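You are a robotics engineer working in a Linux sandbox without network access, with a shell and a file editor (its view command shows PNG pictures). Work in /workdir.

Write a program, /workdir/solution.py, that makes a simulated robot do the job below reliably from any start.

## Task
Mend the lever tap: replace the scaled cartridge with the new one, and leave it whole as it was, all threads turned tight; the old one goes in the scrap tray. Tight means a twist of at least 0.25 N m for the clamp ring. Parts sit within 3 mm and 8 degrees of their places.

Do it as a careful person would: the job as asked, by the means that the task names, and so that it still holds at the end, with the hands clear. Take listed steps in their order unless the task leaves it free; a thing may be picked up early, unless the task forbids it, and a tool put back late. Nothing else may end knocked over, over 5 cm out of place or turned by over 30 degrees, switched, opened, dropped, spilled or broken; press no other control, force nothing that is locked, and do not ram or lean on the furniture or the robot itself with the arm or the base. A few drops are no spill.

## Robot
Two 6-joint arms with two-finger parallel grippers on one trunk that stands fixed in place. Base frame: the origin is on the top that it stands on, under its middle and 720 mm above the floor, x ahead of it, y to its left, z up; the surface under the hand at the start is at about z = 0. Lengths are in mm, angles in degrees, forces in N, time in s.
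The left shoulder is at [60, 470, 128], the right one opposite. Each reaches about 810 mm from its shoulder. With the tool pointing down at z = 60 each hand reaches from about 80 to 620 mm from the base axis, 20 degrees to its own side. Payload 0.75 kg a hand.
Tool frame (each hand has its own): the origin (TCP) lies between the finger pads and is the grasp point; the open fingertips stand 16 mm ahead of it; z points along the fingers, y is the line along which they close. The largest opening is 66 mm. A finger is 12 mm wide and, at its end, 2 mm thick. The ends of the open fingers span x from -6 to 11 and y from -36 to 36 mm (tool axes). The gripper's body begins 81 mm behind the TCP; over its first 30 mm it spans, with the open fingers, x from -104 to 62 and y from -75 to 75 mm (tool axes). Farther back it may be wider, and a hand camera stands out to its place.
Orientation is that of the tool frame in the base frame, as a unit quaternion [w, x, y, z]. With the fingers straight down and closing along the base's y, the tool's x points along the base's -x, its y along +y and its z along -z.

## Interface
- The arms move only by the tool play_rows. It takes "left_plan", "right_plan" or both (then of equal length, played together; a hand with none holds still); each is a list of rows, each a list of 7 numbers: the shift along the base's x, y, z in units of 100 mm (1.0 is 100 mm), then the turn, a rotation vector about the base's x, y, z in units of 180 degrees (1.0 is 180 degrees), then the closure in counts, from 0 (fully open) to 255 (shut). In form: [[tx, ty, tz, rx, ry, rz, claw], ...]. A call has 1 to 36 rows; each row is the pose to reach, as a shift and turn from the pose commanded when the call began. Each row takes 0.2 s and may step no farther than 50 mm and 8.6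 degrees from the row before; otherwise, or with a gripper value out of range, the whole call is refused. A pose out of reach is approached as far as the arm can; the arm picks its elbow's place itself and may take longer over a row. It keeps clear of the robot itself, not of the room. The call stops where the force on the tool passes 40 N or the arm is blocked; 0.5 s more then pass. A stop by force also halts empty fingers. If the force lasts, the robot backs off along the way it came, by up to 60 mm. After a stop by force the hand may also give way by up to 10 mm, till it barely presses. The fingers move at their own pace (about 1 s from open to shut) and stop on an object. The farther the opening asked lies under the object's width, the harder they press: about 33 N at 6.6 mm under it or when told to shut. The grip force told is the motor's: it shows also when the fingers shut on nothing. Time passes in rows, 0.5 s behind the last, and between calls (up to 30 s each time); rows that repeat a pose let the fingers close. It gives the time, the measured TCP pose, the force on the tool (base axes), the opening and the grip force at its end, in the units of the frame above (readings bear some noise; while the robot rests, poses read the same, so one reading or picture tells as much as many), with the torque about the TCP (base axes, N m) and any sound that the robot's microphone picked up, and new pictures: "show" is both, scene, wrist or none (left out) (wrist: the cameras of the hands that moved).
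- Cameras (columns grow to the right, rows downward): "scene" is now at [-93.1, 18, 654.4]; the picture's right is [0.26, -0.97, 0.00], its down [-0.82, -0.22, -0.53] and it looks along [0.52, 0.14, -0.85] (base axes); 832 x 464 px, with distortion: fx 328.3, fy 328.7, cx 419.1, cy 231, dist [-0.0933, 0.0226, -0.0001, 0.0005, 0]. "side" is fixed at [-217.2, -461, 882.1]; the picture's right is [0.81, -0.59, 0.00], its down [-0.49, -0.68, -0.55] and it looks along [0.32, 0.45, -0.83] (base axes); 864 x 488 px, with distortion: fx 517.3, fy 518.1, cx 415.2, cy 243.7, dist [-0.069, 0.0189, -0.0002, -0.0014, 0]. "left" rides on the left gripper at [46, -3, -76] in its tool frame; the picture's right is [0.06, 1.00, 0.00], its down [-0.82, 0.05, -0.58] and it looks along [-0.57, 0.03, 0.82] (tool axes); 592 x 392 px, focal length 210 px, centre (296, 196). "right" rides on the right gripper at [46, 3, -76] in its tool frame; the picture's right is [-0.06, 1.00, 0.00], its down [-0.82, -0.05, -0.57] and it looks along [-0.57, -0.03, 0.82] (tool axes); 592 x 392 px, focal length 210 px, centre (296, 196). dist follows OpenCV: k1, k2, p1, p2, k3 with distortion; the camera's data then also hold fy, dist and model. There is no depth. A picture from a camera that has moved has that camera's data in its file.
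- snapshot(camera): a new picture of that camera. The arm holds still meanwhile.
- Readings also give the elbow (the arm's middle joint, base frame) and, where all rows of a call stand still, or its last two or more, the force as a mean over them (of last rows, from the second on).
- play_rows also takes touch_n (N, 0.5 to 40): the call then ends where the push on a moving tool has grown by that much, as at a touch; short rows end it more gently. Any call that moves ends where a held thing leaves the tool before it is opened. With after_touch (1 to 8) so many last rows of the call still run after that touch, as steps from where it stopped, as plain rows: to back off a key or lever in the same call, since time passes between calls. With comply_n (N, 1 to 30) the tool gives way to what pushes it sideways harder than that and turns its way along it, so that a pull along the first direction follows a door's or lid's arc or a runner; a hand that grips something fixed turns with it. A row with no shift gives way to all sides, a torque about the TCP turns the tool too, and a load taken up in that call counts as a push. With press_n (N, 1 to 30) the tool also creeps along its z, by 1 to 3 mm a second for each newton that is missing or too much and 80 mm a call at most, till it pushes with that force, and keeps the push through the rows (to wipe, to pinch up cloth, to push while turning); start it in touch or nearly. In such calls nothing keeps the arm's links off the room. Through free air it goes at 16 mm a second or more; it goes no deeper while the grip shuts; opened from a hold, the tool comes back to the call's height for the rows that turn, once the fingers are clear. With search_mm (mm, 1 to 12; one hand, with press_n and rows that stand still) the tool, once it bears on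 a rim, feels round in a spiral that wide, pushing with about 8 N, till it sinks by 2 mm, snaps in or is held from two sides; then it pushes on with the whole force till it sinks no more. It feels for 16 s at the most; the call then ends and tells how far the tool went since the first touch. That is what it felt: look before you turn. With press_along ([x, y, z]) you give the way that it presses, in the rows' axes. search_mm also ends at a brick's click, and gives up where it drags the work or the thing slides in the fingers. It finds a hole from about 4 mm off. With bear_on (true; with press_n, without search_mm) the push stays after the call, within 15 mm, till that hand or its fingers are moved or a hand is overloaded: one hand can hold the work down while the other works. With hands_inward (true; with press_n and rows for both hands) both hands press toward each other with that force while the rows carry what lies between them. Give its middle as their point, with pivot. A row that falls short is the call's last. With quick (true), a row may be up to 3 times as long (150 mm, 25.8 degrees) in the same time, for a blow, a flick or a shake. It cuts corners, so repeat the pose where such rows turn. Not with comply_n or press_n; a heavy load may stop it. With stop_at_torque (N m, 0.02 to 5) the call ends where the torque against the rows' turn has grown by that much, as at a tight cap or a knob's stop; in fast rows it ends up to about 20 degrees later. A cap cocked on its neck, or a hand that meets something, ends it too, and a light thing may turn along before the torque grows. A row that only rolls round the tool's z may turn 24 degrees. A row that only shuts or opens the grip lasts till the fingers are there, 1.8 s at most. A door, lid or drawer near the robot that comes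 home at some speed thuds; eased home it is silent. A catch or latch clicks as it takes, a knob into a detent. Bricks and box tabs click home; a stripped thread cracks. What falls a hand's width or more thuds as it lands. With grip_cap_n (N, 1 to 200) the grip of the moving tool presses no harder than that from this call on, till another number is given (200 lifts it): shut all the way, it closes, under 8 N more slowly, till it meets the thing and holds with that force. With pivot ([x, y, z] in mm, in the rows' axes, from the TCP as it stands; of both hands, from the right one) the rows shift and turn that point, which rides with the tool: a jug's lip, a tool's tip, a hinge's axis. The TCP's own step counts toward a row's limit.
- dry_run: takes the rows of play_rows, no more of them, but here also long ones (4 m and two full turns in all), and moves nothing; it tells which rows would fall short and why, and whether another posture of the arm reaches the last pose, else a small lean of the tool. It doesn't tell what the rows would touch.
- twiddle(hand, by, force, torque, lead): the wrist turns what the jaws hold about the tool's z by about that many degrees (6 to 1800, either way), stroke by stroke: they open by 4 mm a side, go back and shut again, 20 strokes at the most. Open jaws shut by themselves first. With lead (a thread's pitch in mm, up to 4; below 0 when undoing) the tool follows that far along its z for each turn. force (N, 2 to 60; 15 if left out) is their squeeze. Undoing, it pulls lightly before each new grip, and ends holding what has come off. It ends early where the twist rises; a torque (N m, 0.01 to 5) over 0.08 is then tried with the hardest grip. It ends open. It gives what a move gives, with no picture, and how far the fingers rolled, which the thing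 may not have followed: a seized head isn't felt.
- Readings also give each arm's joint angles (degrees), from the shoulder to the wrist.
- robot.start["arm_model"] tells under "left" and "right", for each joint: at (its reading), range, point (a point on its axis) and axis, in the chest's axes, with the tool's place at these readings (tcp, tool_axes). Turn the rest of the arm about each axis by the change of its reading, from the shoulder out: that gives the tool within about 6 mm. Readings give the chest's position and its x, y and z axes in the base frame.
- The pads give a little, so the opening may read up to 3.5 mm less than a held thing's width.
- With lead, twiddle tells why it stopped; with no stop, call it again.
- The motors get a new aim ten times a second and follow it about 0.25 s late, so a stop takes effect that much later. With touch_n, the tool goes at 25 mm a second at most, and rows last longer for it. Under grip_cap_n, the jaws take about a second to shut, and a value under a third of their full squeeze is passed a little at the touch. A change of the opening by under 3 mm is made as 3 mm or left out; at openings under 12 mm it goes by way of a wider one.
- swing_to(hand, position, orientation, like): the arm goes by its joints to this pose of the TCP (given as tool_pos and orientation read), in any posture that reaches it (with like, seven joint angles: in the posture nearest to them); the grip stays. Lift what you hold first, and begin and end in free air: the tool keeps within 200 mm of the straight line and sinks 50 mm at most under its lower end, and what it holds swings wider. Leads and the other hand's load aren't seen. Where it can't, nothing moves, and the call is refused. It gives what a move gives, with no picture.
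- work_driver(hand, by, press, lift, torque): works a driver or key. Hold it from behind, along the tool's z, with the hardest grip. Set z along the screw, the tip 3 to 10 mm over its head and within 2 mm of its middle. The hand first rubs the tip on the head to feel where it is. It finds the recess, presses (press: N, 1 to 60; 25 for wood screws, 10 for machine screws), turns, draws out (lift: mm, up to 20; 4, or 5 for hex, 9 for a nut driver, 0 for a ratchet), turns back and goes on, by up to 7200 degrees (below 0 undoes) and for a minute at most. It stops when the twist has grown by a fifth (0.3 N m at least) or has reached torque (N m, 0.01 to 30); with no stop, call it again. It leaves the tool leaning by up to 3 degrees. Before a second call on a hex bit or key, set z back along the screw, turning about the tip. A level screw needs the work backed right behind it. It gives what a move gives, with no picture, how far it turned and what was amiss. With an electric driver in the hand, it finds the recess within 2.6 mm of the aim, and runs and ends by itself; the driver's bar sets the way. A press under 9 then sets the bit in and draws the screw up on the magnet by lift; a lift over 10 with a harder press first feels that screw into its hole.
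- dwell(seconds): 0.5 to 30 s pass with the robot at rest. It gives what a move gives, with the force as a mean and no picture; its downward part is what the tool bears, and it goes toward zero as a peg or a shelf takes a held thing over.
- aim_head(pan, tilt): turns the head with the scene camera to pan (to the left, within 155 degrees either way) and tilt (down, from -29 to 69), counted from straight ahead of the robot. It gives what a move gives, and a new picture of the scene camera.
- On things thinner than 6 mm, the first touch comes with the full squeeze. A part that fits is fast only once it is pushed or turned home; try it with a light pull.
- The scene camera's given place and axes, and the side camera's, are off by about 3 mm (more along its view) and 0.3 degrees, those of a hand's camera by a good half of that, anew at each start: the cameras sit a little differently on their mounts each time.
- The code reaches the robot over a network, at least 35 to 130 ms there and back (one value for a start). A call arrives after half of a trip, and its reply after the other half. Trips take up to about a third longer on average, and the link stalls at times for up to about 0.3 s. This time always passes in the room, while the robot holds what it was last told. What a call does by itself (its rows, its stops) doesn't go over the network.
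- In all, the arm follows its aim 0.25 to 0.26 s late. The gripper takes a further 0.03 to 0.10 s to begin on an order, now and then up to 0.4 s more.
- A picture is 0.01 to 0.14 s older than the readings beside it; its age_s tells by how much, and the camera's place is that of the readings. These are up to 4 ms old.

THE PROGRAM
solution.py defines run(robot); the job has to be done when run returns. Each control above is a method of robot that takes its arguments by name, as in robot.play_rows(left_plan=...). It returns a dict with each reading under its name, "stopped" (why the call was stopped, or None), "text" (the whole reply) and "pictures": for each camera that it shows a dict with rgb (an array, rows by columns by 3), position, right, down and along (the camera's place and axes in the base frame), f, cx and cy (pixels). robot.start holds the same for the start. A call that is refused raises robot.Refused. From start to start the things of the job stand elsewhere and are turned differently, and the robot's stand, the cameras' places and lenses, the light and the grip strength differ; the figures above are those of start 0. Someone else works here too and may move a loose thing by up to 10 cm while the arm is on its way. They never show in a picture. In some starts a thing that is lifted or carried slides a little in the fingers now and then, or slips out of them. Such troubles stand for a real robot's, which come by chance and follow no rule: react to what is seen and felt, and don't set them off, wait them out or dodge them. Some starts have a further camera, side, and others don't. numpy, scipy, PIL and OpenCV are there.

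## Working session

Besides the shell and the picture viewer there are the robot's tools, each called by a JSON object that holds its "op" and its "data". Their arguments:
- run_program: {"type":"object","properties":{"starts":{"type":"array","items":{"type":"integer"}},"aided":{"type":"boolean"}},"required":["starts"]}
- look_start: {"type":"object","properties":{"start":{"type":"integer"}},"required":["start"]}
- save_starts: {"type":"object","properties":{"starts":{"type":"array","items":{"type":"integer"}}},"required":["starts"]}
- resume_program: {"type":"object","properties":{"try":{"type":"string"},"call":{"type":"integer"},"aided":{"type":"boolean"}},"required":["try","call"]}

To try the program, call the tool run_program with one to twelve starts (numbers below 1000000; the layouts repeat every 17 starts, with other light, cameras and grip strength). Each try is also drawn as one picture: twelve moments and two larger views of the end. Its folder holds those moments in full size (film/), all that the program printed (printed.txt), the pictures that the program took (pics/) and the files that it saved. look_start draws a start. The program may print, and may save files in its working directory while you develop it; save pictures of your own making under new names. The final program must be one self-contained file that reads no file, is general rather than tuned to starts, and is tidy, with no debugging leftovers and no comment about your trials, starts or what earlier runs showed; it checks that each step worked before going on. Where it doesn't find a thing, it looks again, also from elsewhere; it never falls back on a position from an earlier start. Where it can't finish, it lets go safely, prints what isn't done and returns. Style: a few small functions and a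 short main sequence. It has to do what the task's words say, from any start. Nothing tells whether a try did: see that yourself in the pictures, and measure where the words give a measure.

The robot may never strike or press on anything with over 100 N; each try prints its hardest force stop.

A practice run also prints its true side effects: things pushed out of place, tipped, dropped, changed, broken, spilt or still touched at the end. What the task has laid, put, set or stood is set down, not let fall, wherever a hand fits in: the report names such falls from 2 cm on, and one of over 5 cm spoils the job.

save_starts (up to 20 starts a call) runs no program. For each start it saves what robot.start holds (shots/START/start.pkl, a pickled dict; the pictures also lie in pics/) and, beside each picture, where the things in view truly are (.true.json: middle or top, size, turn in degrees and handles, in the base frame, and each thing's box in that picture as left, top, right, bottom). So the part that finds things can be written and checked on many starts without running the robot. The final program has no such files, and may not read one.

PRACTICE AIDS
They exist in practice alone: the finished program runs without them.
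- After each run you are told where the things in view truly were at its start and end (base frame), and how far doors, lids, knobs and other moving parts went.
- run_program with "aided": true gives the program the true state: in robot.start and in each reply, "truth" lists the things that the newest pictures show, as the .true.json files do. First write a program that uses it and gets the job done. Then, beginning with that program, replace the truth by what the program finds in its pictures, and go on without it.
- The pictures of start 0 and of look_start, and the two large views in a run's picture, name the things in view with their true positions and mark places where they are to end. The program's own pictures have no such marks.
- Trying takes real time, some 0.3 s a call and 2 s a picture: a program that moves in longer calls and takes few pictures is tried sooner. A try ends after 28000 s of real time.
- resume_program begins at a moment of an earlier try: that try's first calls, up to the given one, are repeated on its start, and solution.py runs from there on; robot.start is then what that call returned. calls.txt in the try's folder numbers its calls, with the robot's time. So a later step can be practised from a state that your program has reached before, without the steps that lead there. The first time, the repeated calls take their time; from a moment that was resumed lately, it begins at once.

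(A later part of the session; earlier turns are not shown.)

```bash
cd /workdir && sed -n 1,420p job.py
```

```text
from arm import *

# ---------------------------------------------------------------- finding things

SEEN = 0.5      # the likeness from which a thing counts as found
TABLE = grid(np.arange(-140, 400, 2), np.arange(-460, 460, 2))


def best_of(found):
    return max(found, key=lambda entry: entry[0], default=(0.0, None))


def search(view, edges, around, radius, poses):
    """The best of some poses of a thing, shifted to near a place, as (likeness, pose)."""
    steps = np.arange(-radius, radius + 1, 50)
    guesses = [pose.moved(around + offset) for offset in grid(steps, steps).reshape(-1, 3) for pose in poses]
    found = scan(view, edges, guesses, 26, max(2, view.pose.at[2] / 200))
    return best_of(locate(view, edges, pose, [2, 2, 0.5, 0.01, 0.01, 4], Pose(pose.at)) for _, pose in found[:4])


def turned_within(limit, step):
    return [Pose(ORIGIN).turned(yaw) for yaw in range(-limit, limit + 1, step)]


def blue_patch(view):
    """Where the new cartridge's blue body shows on the table, or None."""
    red, green, blue = np.moveaxis(view.colours(view.project(TABLE + 18 * UP)), -1, 0)
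    is_blue = (blue - green > 0.2 * blue + 5) & (blue - red > 0.4 * blue + 5)
    area = cv2.GaussianBlur(4 * cv2.boxFilter(is_blue.astype(np.float32), -1, (19, 19), normalize=False), (0, 0), 3)
    return Pose(TABLE.reshape(-1, 3)[area.argmax()]) if area.max() > 40 else None


def from_above(view, height=0.0):
    """The logarithms of the colours over TABLE."""
    return np.log(cv2.GaussianBlur(view.colours(view.project(TABLE + height * UP)), (0, 0), 1.0).clip(1))


def bare_table(view):
    """For each point of TABLE, how far it is from anything but bare table (mm)."""
    colours = from_above(view)
    red, green, blue = np.moveaxis(colours, -1, 0)
    usual = np.median(colours[green - red > 0.05], axis=0)
    bare = ((green - red > 0.5 * (usual[1] - usual[0])) & (np.abs(green - blue - usual[1] + usual[2]) < 0.2)
            & (green > usual[1] - 0.9))
    return 2 * cv2.distanceTransform(cv2.medianBlur(bare.astype(np.uint8), 5), cv2.DIST_L2, 5)


def newcomers(before, after, leaflet):
    """The places on the table where something has appeared between two pictures, the plainest first."""
    change = from_above(after, 15).clip(3) - from_above(before, 15).clip(3)
    change = np.linalg.norm(change - np.median(change, axis=(0, 1)), axis=-1).clip(0, 0.6)
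    change *= np.where(bare_table(before) > 0, 1, 0.4) * (bare_table(after) < 6)
    change = cv2.GaussianBlur(change * ((leaflet.inverse() @ TABLE)[..., 0] < -5 if leaflet else 1), (0, 0), 6)
    peaks = (change == cv2.dilate(change, np.ones((35, 35)))) & (change > 0.08)
    return TABLE[peaks][np.argsort(-change[peaks])]


# ---------------------------------------------------------------- room for the hand

def hand_points(opening):
    """Points on the outside of fingers, rail, motor, camera and wrist, in the tool's frame."""
    fingers = [[x, y, 16 - up] for up in (0, 20, 40, 65) for x in (-1 - 0.16 * up, 9 + 0.31 * up)
               for y in (opening / 2, opening / 2 + 3 + 0.55 * up)]
    body = [[25, 82, -69], [-25, 82, -69], [25, 45, -69], [-25, 45, -69],
            [-104, 25, -81], [-85, 50, -81], [-65, 25, -81], [62, 15, -65]]
    body += [[x, 35, z] for x in (-35, 35) for z in (-140, -200, -260)]
    half = np.array(fingers + body, float)
    return np.vstack([half, half * [1, -1, 1]])


def clearance(points, obstacles):
    """The least distance of points (last but one axis) from obstacles (end, end, radius, top)."""
    gaps = []
    for a, b, radius, top in obstacles:
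        a, way = np.array(a[:2]), np.subtract(b[:2], a[:2])
        share = np.clip((points[..., :2] - a) @ way / (way @ way + 1e-9), 0, 1)
        aside, above = apart(points[..., :2], a + share[..., None] * way) - radius, points[..., 2] - top
        gaps.append(np.where(above > 0, np.hypot(aside.clip(0), above), aside).min(-1))
    return np.min(gaps, axis=0)


def placed_shape(place, shape):
    return [(place @ [*a, 0], place @ [*b, 0], radius, top) for a, b, radius, top in shape] if place else []


# Obstacles are made of upright bars with round ends: their ends (x, y), radius and top.
TAP_SHAPE = [((0, 0), (0, 0), 28, 155), ((0, -20), (0, -100), 13, 83), ((0, -100), (0, -184), 13, 98),
             ((-35, -60), (-35, 60), 30, 22), ((35, -60), (35, 60), 30, 22),
             ((50, 0), (115, -45), 18, 55), ((50, 0), (115, 45), 18, 55)]
LEAFLET_SHAPE = [((x, -215), (x, 215), 12, min(2 * x + 20, 270)) for x in range(4, 200, 14)]
TRAY_SHAPE = [((x, -63), (x, 63), 3, 27) for x in (-48, 48)] + [((-48, y), (48, y), 3, 27) for y in (-63, 63)]
TRUNK_SHAPE = [((0, 0), (0, 0), 22, 700), ((0, 0), (0, 0), 50, 60)]
FOOT_SHAPE = [((0, 0), (0, 0), 116, 60), ((0, 0), (0, 0), 75, 170)]
TRUNK_BERTH = 135.0     # from this far off the hand clears the trunk however it is turned
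CRUISE = 195.0          # at this height the fingers clear the tap
LEANS = (-50, 40)       # how far the hand may lean before its camera or its motor meets the table


def raised(arm, pose, floor):
    """The pose at a height where the hand and its load clear the tap, or as near to it as the arm gets."""
    hanging = -(arm.held @ arm.part.hull @ pose.axes[2]).min() if arm.part else 0
    heights = np.arange(max(pose.at[2], CRUISE, STEM_TOP + hanging), floor, -5)
    return next(filter(arm.reaches, map(pose.level, heights)), pose.level(floor))


def off_trunk(at):
    return at * np.r_[[max(1, TRUNK_BERTH / apart(at, ORIGIN))] * 2, 1]


def route(arm, goal):
    """The way to a pose: up, over everything and round the trunk, and down."""
    start = arm.pose()
    first, last = (np.r_[pose.at, arm.yaw(pose.axes), lean_of(pose.axes)] for pose in (start, goal))
    if apart(first, last) < 30 and np.abs(last - first)[3:].max() < 15:
        return [pose.level(max(first[2], last[2])) for pose in (start, goal)] + [goal]
    first[2], last[2] = max(first[2], CRUISE), max(last[2], CRUISE)
    between = [raised(arm, Pose(off_trunk(step[:3]), upright(step[3], np.clip(step[4], -20, 20))), 165)
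               for step in np.linspace(first, last, 7)]
    return [raised(arm, start, start.at[2]), *between, raised(arm, goal, goal.at[2]), goal]


def travel(arm, goal, within=2.0):
    if not arm.move(*route(arm, goal), pace=30 if arm.part else 35, swing=8):
        raise Trouble(f"the {arm.side} hand met something on its way")
    arm.settle(goal, within)


def rest(*arms):
    for arm in arms:
        if apart(arm.pose().at, arm.home.at) > 10:
            travel(arm, arm.home, 6)


def carrying(arm, at, yaw):
    """The tool's pose, turned by yaw, at which what it holds stands upright at a place."""
    tool = arm.held.inverse()
    return Pose(at).turned(yaw - yaw_of(tool.axes)) @ tool


def laying(arm, yaw):
    """The tool's poses for standing what it holds on the origin, from first touch on.

    Where the hand cannot lean far enough for that, the part is rolled upright over
    its lowest edge, turning between the pads.
    """
    tool = carrying(arm, ORIGIN, yaw)
    excess = lean_of(tool.axes) - np.clip(lean_of(tool.axes), *LEANS)
    at, hull, back = tool @ PADS, tool @ arm.held @ arm.part.hull - tool @ PADS, -excess * tool.axes[:, 1]
    count, path = int(abs(excess) / 6), [at]
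    for _ in range(count):
        tipped = hull @ turn(back / count).T
        lowest = tipped[:, 2].argmin()
        at, hull = (at + hull[lowest]) * [1, 1, 0] - tipped[lowest], tipped
        path.append(at)
    return [Pose(at, turn(back) @ tool.axes) @ Pose(-PADS) for at in reversed(path)]


class Job:
    """What is known of the table, and where the hands have room on it."""

    def __init__(self, robot):
        self.rig = Rig(robot)
        self.left, self.right = Arm(self.rig, "left", lean=-15.0), Arm(self.rig, "right", lean=0.0)
        self.handle, self.dome, self.ring, self.old, self.new = self.parts = tap_parts()
        self.overview = self.bare = self.leaflet = self.tray = None

    def loose_shapes(self, but):
        return [(*part.pose @ part.spine, part.radius + 1, (part.pose @ part.hull)[:, 2].max())
                for part in self.parts if part.pose and part is not but]

    def obstacles(self, arm, but):
        things = [(arm.tap, TAP_SHAPE), (self.leaflet, LEAFLET_SHAPE), (self.tray, TRAY_SHAPE),
                  (Pose(self.left.shoulder), FOOT_SHAPE), (Pose(self.right.shoulder), FOOT_SHAPE)]
        return sum((placed_shape(*thing) for thing in things), TRUNK_SHAPE + self.loose_shapes(but))

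    def ground(self, arm, at):
        """The height of whatever lies under a place: the tap's plate, the tray or the table."""
        on = lambda thing, x, y: thing and np.all(np.abs(thing.inverse() @ at)[:2] < [x, y])
        return PLATE_TOP if on(arm.tap, 60, 80) else TRAY_FLOOR if on(self.tray, 50, 65) else 0.0

    def in_tray(self, arm, part):
        return self.ground(arm, (part.pose @ part.spine).mean(0)) == TRAY_FLOOR

    def best_hold(self, arm, part):
        """The hold on a loose part that is straightest and leaves room round the hand; or None."""
        holds = [(hold, part.pose @ hold) for hold in part.holds()]
        holds = [(hold, goal) for hold, goal in holds
                 if LEANS[0] - 4 < lean_of(goal.axes) < LEANS[1] + 4 and abs(goal.axes[2, 1]) < 0.2]
        points, ranked = hand_points(min(part.width + 20, FULL_OPENING)), []
        rooms = clearance(np.array([goal @ points for _, goal in holds]), self.obstacles(arm, part)) if holds else []
        for (hold, goal), room in zip(holds, rooms):
            lean, spin = abs(lean_of(hold.axes)), abs(wrap(yaw_of(hold.axes) - 90, 180 if part.upset else 360))
            effort = 0.03 * abs(arm.yaw(goal.axes) - arm.easy_yaw) + 0.3 * lean + 8 * (lean > 1)
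            effort += 30 * abs(goal.axes[2, 1]) + (0.1 * spin if part.lever else 0)
            if room > -8:
                ranked.append((min(room, 20) - effort, hold, goal))
        for merit, hold, goal in sorted(ranked, key=lambda entry: -entry[0]):
            if arm.reaches(goal) and arm.can_follow(route(arm, goal), part.width + 20):
                note('grasp plan', part.name, yaw_of(goal.axes), lean_of(goal.axes), 'hold', yaw_of(hold.axes), lean_of(hold.axes), merit)  # DEV
                return hold
        return None

    def parking(self, arm):
        """The tool's poses for standing what it holds on a bare spot with room all round."""
        part, ranked = arm.part, []
        cells = np.argwhere((self.bare[::5, ::5] > 35) & (apart(TABLE[::5, ::5], arm.shoulder) < 480)) * 5
        spots = TABLE[tuple(cells.T)]
        effort = 0.02 * apart(spots, arm.tap.at) + 0.2 * (np.abs(apart(spots, arm.shoulder) - 310) - 110).clip(0)
        effort += 0.06 * (240 - apart(spots, ORIGIN)).clip(0)
        for turned in range(-135, 181, 45):
            path, place = laying(arm, arm.easy_yaw + turned), carrying(arm, ORIGIN, arm.easy_yaw + turned) @ arm.held
            spine = place @ line(ORIGIN, [0, -part.lever, 0], 3)
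            bare = np.min([np.roll(self.bare, (-at[:2] / 2).astype(int), (0, 1))[tuple(cells.T)] for at in spine], 0)
            points = np.vstack([*(tool @ hand_points(FULL_OPENING) for tool in (path[0], path[-1])),
                                *(arc(24, 0, count=8) + at for at in spine)])
            room = np.minimum(clearance(spots[:, None] + points, self.obstacles(arm, part)), 0.6 * (bare - 25))
            awkward = abs(abs(turned) - 90 * (abs(lean_of(path[0].axes)) > 30))
            awkward += 0.5 * abs(wrap(yaw_of(place.axes) + 90 - arm.easy_yaw)) if part.lever else 0
            merit = np.where(room > 5, np.minimum(room, 24) - effort - 0.1 * awkward, -np.inf)
            ranked += [(merit[k], [tool.moved(spots[k]) for tool in path])
                       for k in np.argsort(-merit)[:8] if merit[k] > -np.inf]
        for merit, path in sorted(ranked, key=lambda entry: -entry[0]):
            if all(map(arm.reaches, path)) and arm.can_follow(route(arm, path[0]) + path[1:], part.width + 20):
                note('parking', part.name, path[-1].at, yaw_of(path[0].axes), lean_of(path[0].axes), len(path), merit)  # DEV
                return path
        raise Trouble(f"there is no room on the table for the {part.name}")


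# ---------------------------------------------------------------- looking

def tap_yaw(arm):
    return arm.easy_yaw + yaw_of(arm.tap.axes)


def seated(arm, part):
    return arm.tap @ Pose(part.seat * UP)


def find_tray(job, view):
    """Find the scrap tray in a picture of the head's camera; True if it is there."""
    score, tray = search(view, tray_edges, np.array([150.0, 200, 0]), 175, turned_within(90, 10))
    note('tray', score, tray.at, yaw_of(tray.axes))  # DEV
    job.tray = tray if score > SEEN else None
    return score > SEEN


def find_leaflet(job, view):
    score, leaflet = search(view, leaflet_edges, np.array([350.0, 0, 0]), 200, turned_within(30, 3))
    note('leaflet', score, leaflet.at, yaw_of(leaflet.axes))  # DEV
    job.leaflet = leaflet if score > SEEN else job.leaflet


def survey(job):
    """Find tap, tray, leaflet, new cartridge and bare table with the head's camera."""
    rest(job.left, job.right)
    for pan, tilt in ((0, 66), (-25, 60), (25, 60), (0, 45)):
        view = View(job.rig.call("aim_head", pan=pan, tilt=tilt)["pictures"]["scene"])
        score, tap = search(view, tap_edges, np.array([200.0, 0, 0]), 150, turned_within(30, 6))
        note('survey', score, tap.at, yaw_of(tap.axes))  # DEV
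        if score > 0.45:
            find_tray(job, view)
            find_leaflet(job, view)
            job.left.tap = job.right.tap = tap.level(0)
            job.overview, job.bare, job.new.pose = view, bare_table(view), blue_patch(view)
            return
    raise Trouble("the tap is not to be seen")


def calibrate(arm, top, lowest):
    """Learn how the arm truly stands, from pictures of the tap's plate and of the edges at its top."""
    views, inward = [], np.sign(arm.shoulder[1]) * np.array([0.0, 1.0, 0.0])
    before = arm.offsets, arm.mount, arm.tap
    arm.grip(FULL_OPENING)
    for stations in (((30, 1.0), (0, 1.0), (0, 0.5), (25, 0.1)), ((45, 0.3), (15, 0.75), (45, 0.9))):
        for up, turned in stations:
            station = Pose(arm.tap.at + (lowest + up) * UP, upright(tap_yaw(arm) - turned * arm.easy_yaw))
            station = next((station.moved(shift * inward) for shift in range(0, 100, 5)
                            if arm.reaches(station.moved((shift - 8) * inward))), station)
            if views:
                arm.settle(station, 4, pace=25)
            else:
                travel(arm, station, 4)
            views.append(arm.look())
        fit_mount(arm, views)
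        if fit_joints(arm, views, top) > SEEN:
            return
        arm.offsets, arm.mount, arm.tap = before
        for view in views:
            view.tool, view.pose = arm.camera(view, arm.offsets)
    raise Trouble(f"the {arm.side} hand's pictures do not match the tap")


def hover(arm, part):
    """The pose of the hand for looking down on a part in the tap."""
    above = max(part.seat + part.height, STEM_TOP) + 12 - part.tips
    return part.grasp(arm.tap.at + above * UP, tap_yaw(arm), arm.lean)


def inspect(arm, part):
    """The pose of a part on the tap, seated or perched, or None if it is not there."""
    if not part.on_tap:
        return None
    arm.grip(FULL_OPENING)
    yaws = range(0, 60, 10) if part.period == 60 else [0]
    for step in ([0, 0, 0], [0, 0, 12, 0, 0, -0.3 * arm.easy_yaw]):
        travel(arm, hover(arm, part).moved(np.array(step)), 1.5)
        view = arm.look()
        score, pose = best_of(locate(view, part.fitted_edges, seated(arm, part).turned(yaw), part.spread(1.5, 2))
                              for yaw in yaws)
        if score < SEEN:
            guesses = [arm.tap @ Pose(z * UP).turned(yaw) for z in np.arange(part.seat, part.entry + 5, 6) for yaw in yaws]
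            score, pose = best_of(locate(view, part.fitted_edges, guess, part.spread(3, 3, 8)) for guess in guesses)
            score -= 0.05
        note('inspect', part.name, score, pose.at - seated(arm, part).at, yaw_of(pose.axes), tilt_of(pose.axes))  # DEV
        if score > SEEN:
            return pose
    part.on_tap = False
    return None


def refine(view, part, shift):
    """A loose part's pose near where it is taken to be, as (likeness, pose). It may lean on something."""
    level = Pose(part.pose @ part.spine[0])
    found = [locate(view, part.edges, part.pose, part.spread(shift), level)]
    if part.upset:
        score, pose = locate(view, part.edges, found[0][1], part.spread(shift, 3, 10), level)
        found.append((score - 0.08, pose))
    return best_of(found)


def search_part(job, arm, view, part, around):
    """The pose near a place in which most of a part's edges are seen, as (likeness, pose)."""
    found = [(0.0, 0.0, None)]
    for level in {job.ground(arm, around + offset) for offset in (ORIGIN, *arc(50, 0, count=8))}:
        for poses in part.stances():
            score, pose = search(view, part.edges, np.r_[around[:2], level], 50, poses)
            if pose and job.ground(arm, pose @ part.spine[0]) == level:
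                count = sum(len(edge) for edge, _ in part.edges(pose.inverse() @ view.pose.at))
                found.append(((score - 0.25) * count * (score > SEEN - 0.05), score, pose))
    return max(found, key=lambda entry: entry[:2])[1:]


def sight(job, arm, part, around):
    """Look for a loose part where it was last seen, else near a place; True if it is there."""
    view = arm.look()
    score, pose = refine(view, part, 4) if part.pose and not part.upset else (0.0, None)
    if score < SEEN + 0.1:
        score, part.pose = search_part(job, arm, view, part, around)
        score, pose = refine(view, part, 2) if part.pose else (0.0, None)
    note('sight', part.name, score, pose and pose.at, pose and yaw_of(pose.axes), pose and tilt_of(pose.axes))  # DEV
    others = job.loose_shapes(part) + [(arm.tap.at, arm.tap.at, 28, RIM)]
    seen = score > SEEN and clearance(pose @ part.spine[:1], others) > 0
    part.pose = pose if seen else None
    return seen


def viewpoint(at, axes, height):
    """The tool's pose at a height from which its camera has a place in clear view."""
    eye, ray = axes @ [46, 0, -76], axes @ [-0.15, 0, 1]
    return Pose(at * [1, 1, 0] - eye + ray * (height + eye[2]) / ray[2], axes)


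def look_at(job, arm, part, at):
    """Bring the hand's camera over a place and look for a part there."""
    hold = part.pose and not part.upset and job.best_hold(arm, part)
    stations = [(part.pose @ hold).level(124)] if hold else []
    stations += [viewpoint(at, upright(arm.easy_yaw + turned, lean), height) for lean in (0, -15, -30)
                 for height in (130, 180) for turned in (0, -45, 45, -90, 90)]
    for station in stations:
        if (clearance(station @ hand_points(FULL_OPENING), job.obstacles(arm, part)) > 15 and arm.reaches(station)
                and arm.can_follow(route(arm, station), FULL_OPENING)):
            travel(arm, station, 3)
            return sight(job, arm, part, at)
    return False


def likely_places(job, arm, part):
    """Where to look for a loose part: where it was last, where the table has changed, then all round."""
    last = part.pose @ part.spine[0] if part.pose else arm.tap.at
    if part.pose:
        yield last
    part.upset = True
    rest(job.left, job.right)
    view = job.rig.look("scene")
    find_leaflet(job, view)
    known = job.loose_shapes(part) + TRUNK_SHAPE[:1]
    changed = [at for at in newcomers(job.overview, view, job.leaflet) if clearance(at[None], known) > 0][:4]
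    note('newcomers', *changed)  # DEV
    yield from changed
    yield from sorted(TABLE[20::55, 10::55].reshape(-1, 3), key=lambda at: apart(at, last))[:12]


def find(job, arm, part):
    """Find a loose part and make sure of it by a second look from close by; gives the hold for taking it."""
    arm.grip(FULL_OPENING)
    for at in likely_places(job, arm, part):
        hold = look_at(job, arm, part, at) and job.best_hold(arm, part)
        if hold:
            travel(arm, (part.pose @ hold).level((part.pose @ part.hull)[:, 2].max() + 28), 1.5)
            score, pose = refine(arm.look(), part, 2)
            note('close', part.name, score, part.pose.to(pose))  # DEV
            if score > SEEN and apart(pose.at, part.pose.at) < 8:
                part.pose = pose
                return hold
        elif part is job.old and part.pose and job.in_tray(arm, part):
            return None
        part.pose = None
    part.on_tap = True
    raise Trouble(f"the {part.name} is not to be found within reach")


def see_held(arm):
    """Measure how the part lies in the fingers; gives how far it has tipped there."""
    view, part = arm.look(), arm.part
    pads, guess = view.tool @ Pose([4, 0, 11]), view.tool @ arm.held
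    spread = np.array([2, 0.15, 2.5, 0.3, 2.5, 3 if part.lever else 0.2])
    score, pose = locate(view, part.edges, guess, spread, pads)
    if score < SEEN + 0.1:
        slides = [pads @ Pose([0, 0, down], turn([0, tip, 0])) @ pads.inverse()
                  for down in (0, 5) for tip in range(-60, 61, 12)]
```

```bash
cd /workdir && sed -n 421,810p job.py; cat devhooks.py
```

```text
        other, slid = best_of(locate(view, part.edges, slide @ guess, 1.5 * spread, pads) for slide in slides)
        score, pose = (other, slid) if other > score + 0.06 else (score, pose)
    note('held', part.name, score, (view.tool.inverse() @ pose).at, arm.held.to(view.tool.inverse() @ pose))  # DEV
    if score < 0.4:
        raise Trouble(f"the {part.name} does not lie in the fingers as it should")
    arm.held = view.tool.inverse() @ pose
    return tilt_of(DOWN @ arm.held.axes)


# ---------------------------------------------------------------- handling

def grasp(arm, part, place, goal):
    """Come straight down on a part and take hold of it."""
    arm.grip(part.width + 20)
    arm.settle(goal.level(max(arm.pose().at[2] - 1, goal.at[2])), 1.5)
    arm.settle(goal, 0.8)
    opening = arm.grip(0)
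    note('grasp', part.name, opening, goal.to(arm.pose()))  # DEV
    if not -3 < opening - part.width < (3 if tilt_of(DOWN @ goal.axes.T @ place.axes) < 16 else 8):
        part.on_tap &= opening > part.width - 6
        raise Trouble(f"the fingers missed the {part.name}")
    arm.part, arm.held, part.pose = part, goal.inverse() @ place, None


def lift_clear(job, arm):
    """Lift what is held off the table, and a little away from whatever is nearest."""
    start, obstacles = arm.pose().moved(8 * UP), job.obstacles(arm, arm.part)
    points = np.vstack([hand_points(arm.part.width), arm.held @ arc(20, 0, count=8)])
    steps = [np.zeros(3), *arc(12, 0, count=8)]
    step = max(steps, key=lambda step: min(clearance(start.moved(step) @ points, obstacles), 12))
    arm.move(start, start.moved(step), pace=6)


def pick_up(job, arm, part):
    """Take a loose part; one that lies awkwardly is first stood elsewhere."""
    for _ in range(6):
        hold = find(job, arm, part)
        if not hold:
            return
        askew = part.lever and abs(wrap(yaw_of(hold.axes) - 90)) > 45
        straight = abs(lean_of(hold.axes)) < 1 and tilt_of(part.pose.axes) < 3 and not askew
        grasp(arm, part, part.pose, part.pose @ hold)
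        lift_clear(job, arm)
        if straight:
            return
        park(job, arm)
    raise Trouble(f"there is no way to take the {part.name} straight")


def set_down(job, arm, path):
    """Lower what is held till it touches, lay it along a path, let go, and see that it stays."""
    part, first, last = arm.part, path[0], path[-1]
    travel(arm, first.moved(18 * UP))
    for _ in range(3):
        arm.move(first.moved(-10 * UP), pace=2, touch_n=6)
        if arm.pose().at[2] < first.at[2] + 10:
            break
    else:
        raise Trouble(f"something is in the way of the {part.name}")
    note('down', part.name, first.to(arm.pose()))  # DEV
    place = last @ arm.held
    if path[1:]:
        shift = arm.pose().at - first.at
        arm.follow([pose.moved(shift) for pose in path[1:]])
        note('rolled', last.to(arm.pose()), arm.read('ft_force'), arm.read('opening'))  # DEV
    arm.grip(part.width + 20)
    part.pose = Pose(place.at).level(job.ground(arm, place.at)).turned(yaw_of(place.axes))
    arm.rise(part.height - part.tips + 14, pace=8)
    if not sight(job, arm, part, place.at):
        part.pose = Pose(place.at)
        find(job, arm, part)


def park(job, arm):
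    """Leave what is held on the table."""
    patch = job.new.pose and not job.new.upset and blue_patch(job.rig.look("scene"))
    if patch and apart(patch.at, job.new.pose.at) > 25:
        job.new.pose = patch
    set_down(job, arm, job.parking(arm))


def draw_off(arm, part, place):
    """Take hold of a part on the tap and pull it straight up till it is clear."""
    grasp(arm, part, place, part.grasp(place.at, tap_yaw(arm), arm.lean))
    start, height = arm.pose(), arm.tap.at[2] + clear_height(part) + 6 - place.at[2]
    arm.move(start.moved(height * UP), pace=5)
    note('pull', part.name, arm.pose().at - start.at, arm.read('opening'), arm.read('ft_force'))  # DEV
    if arm.pose().at[2] < start.at[2] + height - 18:
        arm.grip(part.width + 20)
        raise Trouble(f"the {part.name} does not come off")


def clear_height(part):
    """The height of a part's foot at which it may be carried over the tap."""
    return 10 + (RIM if part.height > 50 else STEM_TOP)


def wiggle(arm, radius):
    """Feel for a hole in a spiral, keeping the push."""
    start, shares = arm.pose(), np.arange(1, 33) / 32
    steps = (radius * np.minimum(1, 1.15 * shares))[:, None] * heading(4 * 360 * shares)
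    arm.follow([start.moved(step) for step in [*steps, steps[-1] / 2, ORIGIN]])


def sink(arm, goal):
    """Lower the hand to a pose with a light push, wiggling where it sticks; True if it got there."""
    depth, told, radius = goal.at[2], None, 1.0
    while radius < 3.6:
        before = arm.pose().at[2]
        aim = max(before - 5.5, depth - 3)
        arm.move(goal.level(aim) if told is None else arm.pose().moved((aim - told) * UP), pace=2)
        told, now = aim, arm.pose().at[2]
        stuck = now > before - 1.2
        note('sink', now - depth, told - depth, arm.pose().at - arm.tap.at, arm.read('ft_force'))  # DEV
        if now < depth + (2.2 if stuck else 0.7):
            break
        if stuck:
            wiggle(arm, radius)
            radius += 0.8
    arm.rise(arm.pose().at[2] - told - 1.5)
    return arm.pose().at[2] < depth + 2.7


def insert(arm, depth):
    """Carry what is held to the tap and lower it till its foot is at depth."""
    part = arm.part

    def tool(height, aside=ORIGIN):
        place = arm.tap.moved(height * UP + aside)
        return place @ arm.held.inverse() if part.lever else carrying(arm, place.at, tap_yaw(arm))

    travel(arm, tool(clear_height(part) + 6))
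    for aside in (ORIGIN, ORIGIN, *arc(1.2, 0, count=4)[[0, 2, 1, 3]]):
        if see_held(arm) > 22:
            raise Trouble(f"the {part.name} has tipped in the fingers")
        arm.settle(tool(clear_height(part)), 1.5)
        arm.settle(tool(part.entry + 7, aside), 0.8, pace=6)
        arm.settle(tool(part.entry + 3.5, aside), 0.45, pace=2)
        note('entry', part.name, tool(part.entry + 3.5).to(arm.pose()))  # DEV
        if sink(arm, tool(depth, aside)):
            return
        arm.move(tool(clear_height(part)), pace=4)
    raise Trouble(f"the {part.name} does not go in")


def let_go(arm, part):
    """Open the fingers and draw them straight up from a part in the tap."""
    arm.grip(part.width + 20)
    arm.move(arm.pose().level(hover(arm, part).at[2]), pace=8)


def put_on(job, arm, part, depth):
    """Get a part down to depth on the tap, wherever it now is; gives its pose there."""
    pose = inspect(arm, part)
    for _ in range(3):
        if pose and pose.at[2] < arm.tap.at[2] + depth + 4.5 and tilt_of(pose.axes) < 5:
            return pose
        if pose:
            draw_off(arm, part, pose)
        else:
            pick_up(job, arm, part)
        job.rig.sounds = ""
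        insert(arm, depth)
        let_go(arm, part)
        pose = inspect(arm, part)
    raise Trouble(f"the {part.name} does not sit straight")


def aim_at(arm, part, pose):
    """Take the tap's axis from a part that is seated in it."""
    if abs(pose.at[2] - seated(arm, part).at[2]) < 4.5 and tilt_of(pose.axes) < 1:
        arm.tap = Pose([*pose.at[:2], arm.tap.at[2]], arm.tap.axes)


# ---------------------------------------------------------------- the clamp ring

STROKE, STROKE_LEAD = 120.0, 0.5    # the turn of one stroke, and how far it moves the ring
THREAD_START = 100.5                # the height of the ring's foot as it rests on the thread
TIGHT = 0.55                        # N m as the wrist reads it, its own friction included


def regrip(arm, ring, place, middle):
    """Open, turn to about middle and take the ring by its flats; gives the hand's turn."""
    middle += yaw_of(arm.tap.axes)
    yaw = middle + wrap(yaw_of(place.axes) - middle, 60)
    for higher in (0.8, 2.5, 0.8):
        goal = ring.grasp(place.at + higher * UP, yaw)
        arm.grip(58)
        arm.move(goal.level(max(goal.at[2] + 1, arm.pose().at[2] - 8)), goal, pace=8, swing=20, quick=True)
        arm.settle(goal, 1.4, pace=4)
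        if abs(arm.grip(0) - ring.width) < 1.8:
            return yaw
        note('regrip missed', arm.read('opening'), goal.to(arm.pose()))  # DEV
    ring.on_tap = arm.read("opening") > ring.width - 6
    raise Trouble("the fingers missed the clamp ring's flats")


def unscrew_ring(job):
    """Turn the ring back stroke by stroke till a light pull lifts it, and leave it on the table."""
    arm, ring = job.right, job.ring
    place = inspect(arm, ring)
    if not place:
        return find(job, arm, ring)
    aim_at(arm, ring, place)
    for _ in range(16):
        yaw = regrip(arm, ring, place, -45)
        held = Pose(place.at - arm.pose().at).turned(yaw)
        end = Pose(arm.pose().at + STROKE_LEAD * UP, upright(yaw + STROKE))
        arm.move(end, end.moved(6 * UP), pace=3, swing=14, quick=True)
        place = place.moved(STROKE_LEAD * UP)
        note('undo', end.at - arm.tap.at, end.to(arm.pose()), arm.read('opening'), arm.read('ft_force'))  # DEV
        if arm.read("ft_force")[2] > -10 and arm.rise(5) and arm.pose().at[2] > end.at[2] + 4.5:
            arm.part, arm.held = ring, Pose([0, 0, -held.at[2]], DOWN)
            arm.move(carrying(arm, arm.tap.at + clear_height(ring) * UP, yaw + STROKE), pace=5)
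            return park(job, arm)
    raise Trouble("the clamp ring does not come off")


def snug(arm):
    """Turn on by small steps till the twist shows that the ring is tight."""
    for _ in range(7):
        arm.follow([arm.pose().turned(-0.8)])
        note('snug', arm.read('torque'), yaw_of(arm.pose().axes))  # DEV
        if arm.read("torque")[2] > TIGHT:
            return True
    return False


def turn_tight(arm, ring):
    """Screw the ring on from the start of its thread; gives how far it is then short of its seat."""
    short = THREAD_START - ring.seat
    for _ in range(14):
        start = arm.pose()
        end = Pose(start.at - STROKE_LEAD * UP, upright(yaw_of(start.axes) - STROKE))
        stopped = not arm.move(end, swing=8.0 if short > 1.5 * STROKE_LEAD else 2.0, stop_at_torque=0.4)
        tight = stopped and snug(arm)
        yaw = yaw_of(arm.pose().axes)
        short -= STROKE_LEAD * wrap(yaw_of(start.axes) - yaw) / STROKE
        note('screw', short, arm.pose().at - arm.tap.at, yaw, arm.read('torque'), arm.read('opening'))  # DEV
        if tight:
            return short
        regrip(arm, ring, Pose(seated(arm, ring).at + max(short, 0) * UP).turned(yaw), 75)
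    raise Trouble("the clamp ring does not get tight")


def screw_ring(job):
    arm, ring = job.right, job.ring
    if ring.on_tap:
        unscrew_ring(job)
    pick_up(job, arm, ring)
    insert(arm, THREAD_START)
    short = turn_tight(arm, ring)
    let_go(arm, ring)
    pose = inspect(arm, ring)
    if short > 1.5 or not pose or pose.at[2] > seated(arm, ring).at[2] + 3:
        raise Trouble("the clamp ring is not screwed down")
    aim_at(arm, ring, pose)


# ---------------------------------------------------------------- the other steps

def pull_off(job, part):
    """Pull the handle or the dome cover off, and leave it on the table."""
    arm = job.right
    place = inspect(arm, part)
    if not place:
        return find(job, arm, part)
    aim_at(arm, part, place)
    draw_off(arm, part, place)
    park(job, arm)


def over_tray(job, arm):
    """Bring the hand over the scrap tray and see that it is still there."""
    for _ in range(4):
        before = job.tray
        if before:
            travel(arm, Pose(before.at, upright(arm.easy_yaw)).moved([0, 10, 0]).level(180), 4)
            score, job.tray = locate(arm.look(), tray_edges, before, [4, 4, 0.5, 0.01, 0.01, 3])
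            note('tray below', score, before.to(job.tray))  # DEV
            if score > 0.45:
                return
        rest(arm)
        if find_tray(job, job.rig.look("scene")) and before and apart(before.at, job.tray.at) < 12:
            return
    raise Trouble("the scrap tray is not to be seen")


def scrap_old(job):
    """Lift the old cartridge out and stand it in the scrap tray."""
    arm, old = job.left, job.old
    place = inspect(arm, old)
    if place:
        draw_off(arm, old, place)
    else:
        pick_up(job, arm, old)
    if arm.part:
        over_tray(job, arm)
        set_down(job, arm, [carrying(arm, job.tray.level(TRAY_FLOOR).at, arm.easy_yaw)])
    if not job.in_tray(arm, old):
        raise Trouble("the old cartridge is not in the scrap tray")
    rest(arm)


def fit_cartridge(job):
    aim_at(job.right, job.new, put_on(job, job.right, job.new, job.new.seat))


def press_home(job, arm, part, pose):
    """Press on a part with the fingertips till it snaps in."""
    arm.grip(part.press_width)
    arm.settle(Pose(pose.at + (part.top + 20) * UP + 4 * heading(tap_yaw(arm)), upright(tap_yaw(arm))), 0.8)
    pushed, free = 10, arm.rise(-10)
    while free and "snap" not in job.rig.sounds and pushed < 70:
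        pushed, free = pushed + 3, arm.rise(-3, pace=1.5)
        note('press', pushed, arm.pose().at - pose.at, arm.read('ft_force'), job.rig.sounds)  # DEV
    arm.move(arm.pose().moved((pushed * free + 12) * UP), pace=5)


def push_on(job, part):
    """Put the dome cover or the handle back on."""
    arm = job.right
    press_home(job, arm, part, put_on(job, arm, part, part.seat + 1))
    pose = inspect(arm, part)
    if "snap" not in job.rig.sounds or not pose:
        raise Trouble(f"the {part.name} did not snap in")
    aim_at(arm, part, pose)


def back_off(job):
    """Put down whatever the hands hold, and lift them clear."""
    for arm in (job.left, job.right):
        with suppress(Trouble):
            if arm.part:
                park(job, arm)
        with suppress(Trouble):
            for _ in range(3):
                if arm.part:
                    arm.move(arm.pose().level(15), pace=5, touch_n=8)
        with suppress(Trouble):
            arm.grip(FULL_OPENING)
            if arm.pose().at[2] < 170:
                arm.move(raised(arm, arm.pose(), arm.pose().at[2]), pace=8)


def attempt(job, step):
    """Do a step, beginning it anew where something goes wrong; gives the last trouble, or None."""
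    for _ in range(4):
        try:
            step()
            return None
        except Trouble as trouble:
            failure = trouble
            note('TROUBLE', trouble)  # DEV
            job.rig.look("scene")  # DEV
            back_off(job)
    return failure


def run(robot):
    job = Job(robot)
    steps = [
        ("find the tap", lambda: survey(job)),
        ("sight the tap with the right hand", lambda: calibrate(job.right, [(arc(19.4, 147.5, -60, 240), ANY)], 195)),
        ("pull the handle off", lambda: pull_off(job, job.handle)),
        ("pull the dome cover off", lambda: pull_off(job, job.dome)),
        ("unscrew the clamp ring", lambda: unscrew_ring(job)),
        ("clear the right hand", lambda: rest(job.right)),
        ("sight the tap with the left hand", lambda: calibrate(job.left, rim_edges(None), 176)),
        ("scrap the old cartridge", lambda: scrap_old(job)),
        ("fit the new cartridge", lambda: fit_cartridge(job)),
        ("screw the clamp ring tight", lambda: screw_ring(job)),
        ("press the dome cover on", lambda: push_on(job, job.dome)),
        ("press the handle on", lambda: push_on(job, job.handle)),
    ]
    for done, (name, step) in enumerate(steps):
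        mark(job, name)  # DEV
        trouble = attempt(job, step)
        if trouble:
            print(f"Stopped: {trouble}. Not done: {', '.join(name for name, _ in steps[done:])}.")
            break
    else:
        print("The tap is mended.")
    attempt(job, lambda: rest(job.left, job.right))
import pickle as _pickle, builtins as _b, os as _os, copy as _copy
import numpy as _np
_np.set_printoptions(precision=1,suppress=True,linewidth=200)
_S=dict(n=0,pic=0,rig=None)
def _f(a):
    if isinstance(a,(float,_np.floating)): return '%.2f'%a
    if isinstance(a,_np.ndarray): return '%.1f'%a if a.ndim==0 else '['+' '.join('%.1f'%q for q in a.ravel())+']'
    return str(a)
def note(*a):
    with open('log.txt','a') as f: print('#%d'%_S['n'],*map(_f,a),file=f)
def _extra(o):
    K=('time_s','left_','right_','left joints','right joints','chest','head pan','stops so')
    return ' | '.join(l.replace('the force on the tool changed by as much as was asked','touch').split('; the commanded')[0] for l in o['text'].split('\n') if not l.startswith(K) and l.strip())[:260]
def trace(arm,steps,options):
    with open('moves.pkl','ab') as f: _pickle.dump(dict(n=_S['n'],side=arm.side,steps=_np.array(steps),options=options,claw=arm.claw,q=arm.read_joints(),w=_np.r_[arm.read('ft_force'),arm.read('torque')],extra=_extra(arm.rig.reply),slack=arm.slack,offsets=arm.offsets,part=arm.part and arm.part.name),f)
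    e=_extra(arm.rig.reply);p=arm.pose()
    with open('trace.txt','a') as f: print(_S['n'],arm.side[0],_f(p.at),_f(_np.degrees(p.axes[:2,2])),_f(arm.yaw(p.axes)),'F',_f(arm.read('ft_force')),'Tz %.2f'%arm.read('torque')[2],'o',arm.read('opening'),arm.read('grasp_force'),e,file=f)
    if e and 'touch' not in e and 'torque grew' not in e: note('  >>',_f(p.at),e)
def keep(arm,view):
    v=_copy.copy(view);v.rgb=view.rgb.astype('uint8');v.slopes=None
    d=dict(rgb=v.rgb,pose=(v.pose.at,v.pose.axes),tool=(v.tool.at,v.tool.axes),stated=(v.stated.at,v.stated.axes),joints=v.joints,opening=v.opening,focal=v.focal,centre=v.centre,offsets=arm.offsets,mount=arm.mount,truth=_S.get('truth'),side=arm.side,tap=arm.tap and (arm.tap.at,arm.tap.axes),held=arm.part and (arm.part.name,arm.held.at,arm.held.axes))
    _pickle.dump(d,open('v%03d.pkl'%_S['n'],'wb'))
def mark(job,name):
    if not isinstance(job.rig.robot,_Count): job.rig.robot=_Count(job.rig.robot)
    note('==',name)
class _Count:
    def __init__(s,r): s.r=r;s.Refused=r.Refused;s.start=r.start
    def __getattr__(s,name):
        f=getattr(s.r,name)
        def g(**kw):
            o=f(**kw);_S['n']+=1;_S['truth']=o.get('truth');return o
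        return g
```

```bash
cd /workdir && ls tools; cat tools/t_st.py; echo ------; cat tools/t_st2.py; echo -----; cat tools/t_plan.py; echo -----; cat tools/exp_drop.py; echo ----; cat tools/lv.py; echo; cat tools/ed.py; cat tools/sumry.py
```

```text
ba.py
ba2.py
ba3.py
dims.py
dims2.py
ed.py
exp_drop.py
feat.py
fing.py
fr.py
gen.py
geo.py
lag.py
lay.py
lv.py
mont.py
plot.py
prof.py
q.py
sinks.py
sumry.py
t_cal.py
t_leaf.py
t_new.py
t_plan.py
t_reach.py
t_scene.py
t_st.py
t_st2.py
times.py
vm.py
from lv import *
import solution as S, glob,re,time
S.note=lambda *a:None
s0=pickle.load(open('/workdir/shots/0/start.pkl','rb'))
class R: start=s0
ims=[];rng=np.random.default_rng(1)
for d in sorted(glob.glob('/workdir/runs/028_start*'))[int(sys.argv[1])::2]:
    for n,name in re.findall(r'#(\d+) LOOK (.*)',open(d+'/log.txt').read()):
        v=load(d+'/v%03d.pkl'%int(n));t=[q for q in v.d['truth'] or [] if q['name'].endswith(name)]
        if not t or t[0]['centre'][2]<0: continue
        t=t[0];job=Job(R);arm=job.right;arm.tap=v.tap;arm.look=lambda:v
        part=[p for p in job.parts if p.name==name][0];part.upset=True;t0=time.time()
        c=np.array(t['centre'],float)
        sc,part.pose=search_part(job,arm,v,part,c+np.r_[rng.uniform(-20,20,2),0])
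        s2,p=refine(v,part,2) if part.pose else (0,None)
        mid=p and (p@part.hull).mean(0)*0+p@[0,-37*(part.lever>0),part.height/2]
        print(d[-2:],n,name,'z%d'%v.tool.at[2],'true tilt',t['tilt'],'| %.2f %.2f'%(sc,s2),p and 'tilt %.0f off %.0f'%(tilt_of(p.axes),apart(mid,c)),'%.0fs'%(time.time()-t0),flush=True)
        px=v.project(c).astype(int).clip([70,60],[520,330])
        im=draw(v,[(part.edges,p)],1.5,(px[0]-70,px[1]-60,px[0]+70,px[1]+60));cv2.putText(im,'%s %s %.2f'%(d[-2:],n,s2),(2,12),0,.45,(255,255,255));ims.append(im)
mont(ims,8,f'/workdir/tmp/a{sys.argv[1]}.png')
------
from lv import *
import solution as S, glob,re,time
S.note=lambda *a:None
s0=pickle.load(open('/workdir/shots/0/start.pkl','rb'))
class R: start=s0
def cases():
    for d in sorted(glob.glob('/workdir/runs/028_start*')):
        for n,name in re.findall(r'#(\d+) LOOK (.*)',open(d+'/log.txt').read()):
            f=d+'/v%03d.pkl'%int(n);t=[q for q in pickle.load(open(f,'rb'))['truth'] or [] if q['name'].endswith(name)]
            if t and t[0]['centre'][2]>0: yield f,name,np.array(t[0]['centre'],float),t[0]['tilt']
    for d in sorted(glob.glob('/workdir/runs/029_start*')):
        for n,name,sc,at in re.findall(r'#(\d+) sight (\w+(?: \w+)?) (\S+) \[(.*?)\]',open(d+'/log.txt').read()):
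            if float(sc)>.56 and name in('handle','dome cover'): yield d+'/v%03d.pkl'%int(n),name,np.array(at.split(),float),177 if name=='handle' and '33' in d else 0
if __name__=='__main__':
  out=[]
  for f,name,c,tilt in [c for c in cases() if c[1] in ('handle',) and (c[3] or hash(c[0])%3==0)][int(sys.argv[1])::2]:
    v=load(f);part=[p for p in tap_parts() if p.name==name][0];part.upset=True;row=[]
    for poses in part.stances():
        sc,part.pose=search(v,part.edges,c*[1,1,0],25,poses)
        s2,p=locate(v,part.edges,part.pose,part.spread(2),Pose(part.pose@part.spine[0]))
        row.append((sc,s2,p.at,p.axes))
    out.append((f,name,c,tilt,row))
    print(name,tilt,f[14:],'z%d'%v.tool.at[2],' | '.join('%.2f %.2f z%+.0f n%d'%(a,b,(Pose(at,ax)@part.hull)[:,2].min(),sum(len(e) for e,_ in part.edges(Pose(at,ax).inverse()@v.pose.at))) for a,b,at,ax in row),flush=True)
  pickle.dump(out,open(f'/workdir/tmp/st{sys.argv[1]}.pkl','wb'))
-----
import sys,pickle,json,time,os;sys.path.insert(0,'/workdir');os.chdir('/workdir/tmp')
from solution import *
class X:
    Refused=Exception
    def dry_run(s,**k): return dict(text='ok')
T=[]
for s in range(17):
    x=X();x.start=d=pickle.load(open(f'/workdir/shots/{s}/start.pkl','rb'));v=View(d['pictures']['scene']);job=Job(x)
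    t={q['name']:q for c in ('scene','side') for q in json.load(open(f'/workdir/shots/{s}/pics/000_{c}.true.json'))['things']}
    job.left.tap=job.right.tap=Pose(t['dome cover']['centre']).level(0);job.bare=bare_table(v);job.new.pose=Pose(t['new cartridge']['centre']).level(0)
    sc,job.leaflet=search(v, leaflet_edges, np.array([350.0, 0, 0]), 200, range(-30, 31, 3))
    im=v.colours(v.project(TABLE)).clip(0,255)[...,::-1].astype('uint8').copy();im[job.bare==0]//=2
    print(s,'%.2f'%sc,end=' ');arm=job.right;t0=time.time()
    for p in job.parts[:3]:
        arm.part=p;arm.held=p.grasp(ORIGIN,90).inverse()
        p.pose=job.parking(arm)@arm.held;c=((p.pose.at-TABLE[0,0])/2).astype(int);cv2.circle(im,(c[1],c[0]),11,(255,0,255),2)
        if p.lever:
            e=((p.pose@[0,-90,0]-TABLE[0,0])/2).astype(int);cv2.line(im,(c[1],c[0]),(e[1],e[0]),(255,0,255),4)
    arm.part=None
    for p in job.parts:
        if p.pose:
            h=job.best_grasp(arm,p);print(h and (round(yaw_of((p.pose@h).axes)),round(lean_of(h.axes))),end=' ')
    print('%.1f'%(time.time()-t0))
    T.append(cv2.resize(im[::-1,::-1][:,150:],None,fx=.75,fy=.75,interpolation=cv2.INTER_AREA))
T+=[0*T[0]]
cv2.imwrite('/workdir/tmp/a.png',np.vstack([np.hstack(T[k:k+6]) for k in range(0,18,6)]))
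-----
def run(robot):
    job = Job(robot); mark(job, 'exp'); arm = job.right
    rng = np.random.default_rng(int(abs(sum(robot.start['right_tool_pos']) * 1000)))
    survey(job); calibrate(arm, [(arc(19.4, 147.5, -60, 240), ANY)], 195)
    def drop(job, arm):
        part = arm.part; goal = job.parking(arm); clean = rng.random() < 0.5
        if clean:
            travel(arm, goal.moved([0, 45, 0]).level(200), 6)
            steps, arm.slack = arm.steps([goal.moved([0, y, 0]).level(200) for y in (15, -15, -45, -45)])
            plan = arm.plan(steps, arm.claw); arm.claw = 0.0
            for row in plan['right_plan'][1:]: row[6] = 0
            arm.part = None; job.rig.call('play_rows', **plan)
        else:
            lean = rng.uniform(45, 75)
            travel(arm, goal.level(200), 6)
            arm.move(Pose([*goal.at[:2], 200], upright(yaw_of(goal.axes), -lean)))
            arm.move(arm.pose().level(rng.uniform(100, 170)))
            arm.grip(66)
        arm.move(goal.level(200)); rest(arm)
        job.rig.robot.snapshot(camera='scene')
        t = [q for q in _S['truth'] or [] if q['name'].endswith(part.name)]
        note('DROP', part.name, 'clean' if clean else 'tumbled', goal.at, t and (t[0]['centre'], {k: v for k, v in t[0].items() if k not in ('name', 'centre', 'box')}))
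        at = np.array(t[0]['centre'], float) if t else goal.at
        part.pose = Pose(at).level(0)
        for z, turned in ((170, 0), (125, -40)):
            station = Pose(off_trunk(at), upright(90 + turned)).level(z)
            if arm.reaches(station) and arm.can_follow(route(arm, station), 66):
                travel(arm, station, 4); arm.look(); note('LOOK', part.name)
    globals()['park'] = drop
    for step in (lambda: pull_off(job, job.handle), lambda: pull_off(job, job.dome), lambda: unscrew_ring(job),
                 lambda: (pick_up(job, arm, job.new), drop(job, arm))):
        try: step()
        except Trouble as t: note('TROUBLE', t); back_off(job)
    rest(arm)
----
import sys,pickle;sys.path.insert(0,'/workdir')
from solution import *
def load(f):
    d=pickle.load(open(f,'rb'));v=View.__new__(View)
    v.rgb=d['rgb'].astype(np.float32);v.pose=Pose(*d['pose']);v.tool=Pose(*d['tool']);v.stated=Pose(*d['stated']);v.focal=d['focal'];v.centre=d['centre'];v.dist=np.zeros(5)
    v.joints=d['joints'];v.opening=d['opening'];v.d=d
    sm=cv2.GaussianBlur(v.rgb,(0,0),0.7);v.slopes=[np.gradient(sm,axis=a) for a in (1,0)]
    v.tap=d['tap'] and Pose(*d['tap']);v.held=d['held'] and Pose(*d['held'][1:])
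    return v
def draw(v,items,scale=2,crop=None,gain=1.0):
    im=cv2.resize((v.rgb*gain).clip(0,255).astype('uint8')[...,::-1],None,fx=scale,fy=scale,interpolation=cv2.INTER_CUBIC).copy()
    for k,(edges,pose) in enumerate(items):
        if pose is None: continue
        for e,c in edges(pose.inverse()@v.pose.at):
            for p in (v.project(pose@e)+.5)*scale: cv2.circle(im,(int(p[0]),int(p[1])),1,[(0,255,255),(255,0,255),(0,255,0)][k%3],-1)
    if crop: im=im[int(crop[1]*scale):int(crop[3]*scale),int(crop[0]*scale):int(crop[2]*scale)]
    return im
def mont(ims,cols,out='/workdir/tmp/a.png'):
    h=max(i.shape[0] for i in ims);w=max(i.shape[1] for i in ims)
    ims=[cv2.copyMakeBorder(i,0,h-i.shape[0],0,w-i.shape[1],0) for i in ims]
    while len(ims)%cols: ims.append(np.zeros_like(ims[0]))
    cv2.imwrite(out,np.vstack([np.hstack(ims[k:k+cols]) for k in range(0,len(ims),cols)]))
PAL=[(200,0,0),(0,150,0),(0,0,220),(0,160,200),(180,0,180),(160,160,0),(0,0,0),(120,120,255),(120,200,120),(255,140,100),(100,100,100),(0,80,130)]
def scat(x,y,c=None,xl=None,yl=None,title='',S=300):
    x,y=np.array(x),np.array(y);xl=xl or tuple(np.percentile(x,[.3,99.7]));yl=yl or tuple(np.percentile(y,[.3,99.7]))
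    im=np.full((S,S,3),255,'uint8');px=lambda a:int((a-xl[0])/(xl[1]-xl[0])*(S-1));py=lambda a:int((yl[1]-a)/(yl[1]-yl[0])*(S-1))
    cv2.line(im,(px(0),0),(px(0),S),(200,200,200));cv2.line(im,(0,py(0)),(S,py(0)),(200,200,200));cv2.rectangle(im,(0,0),(S-1,S-1),(0,0,0))
    for k in range(len(x)): cv2.circle(im,(px(x[k]),py(y[k])),1,PAL[int(c[k])%12] if c is not None else PAL[0],-1)
    cv2.putText(im,'%s x%.2f..%.2f y%.2f..%.2f'%(title,*xl,*yl),(3,12),0,.38,(0,0,0));return im

def sub(f, a, b):
    s=open(f).read(); assert s.count(a)==1,(f,a,s.count(a)); open(f,'w').write(s.replace(a,b))
def between(f, a, b, new):
    s=open(f).read(); i=s.index(a); j=s.index(b,i); open(f,'w').write(s[:i]+new+s[j:])
import sys,glob,re
for d in sorted(glob.glob(f'/workdir/runs/{sys.argv[1]}_start*'),key=lambda d:int(d.split('start')[1])):
    s=int(d.split('start')[1]);L=open(d+'/printed.txt').read().splitlines()
    print('---',s,'layout',s%17,L[-1][:150])
    pat=sys.argv[2] if len(sys.argv)>2 else 'TROUBLE|>>(?!.*heard: (pop|snap)$)'
    for l in open(d+'/log.txt').read().splitlines():
        if re.search(pat,l): print('   ',l[:200])
```

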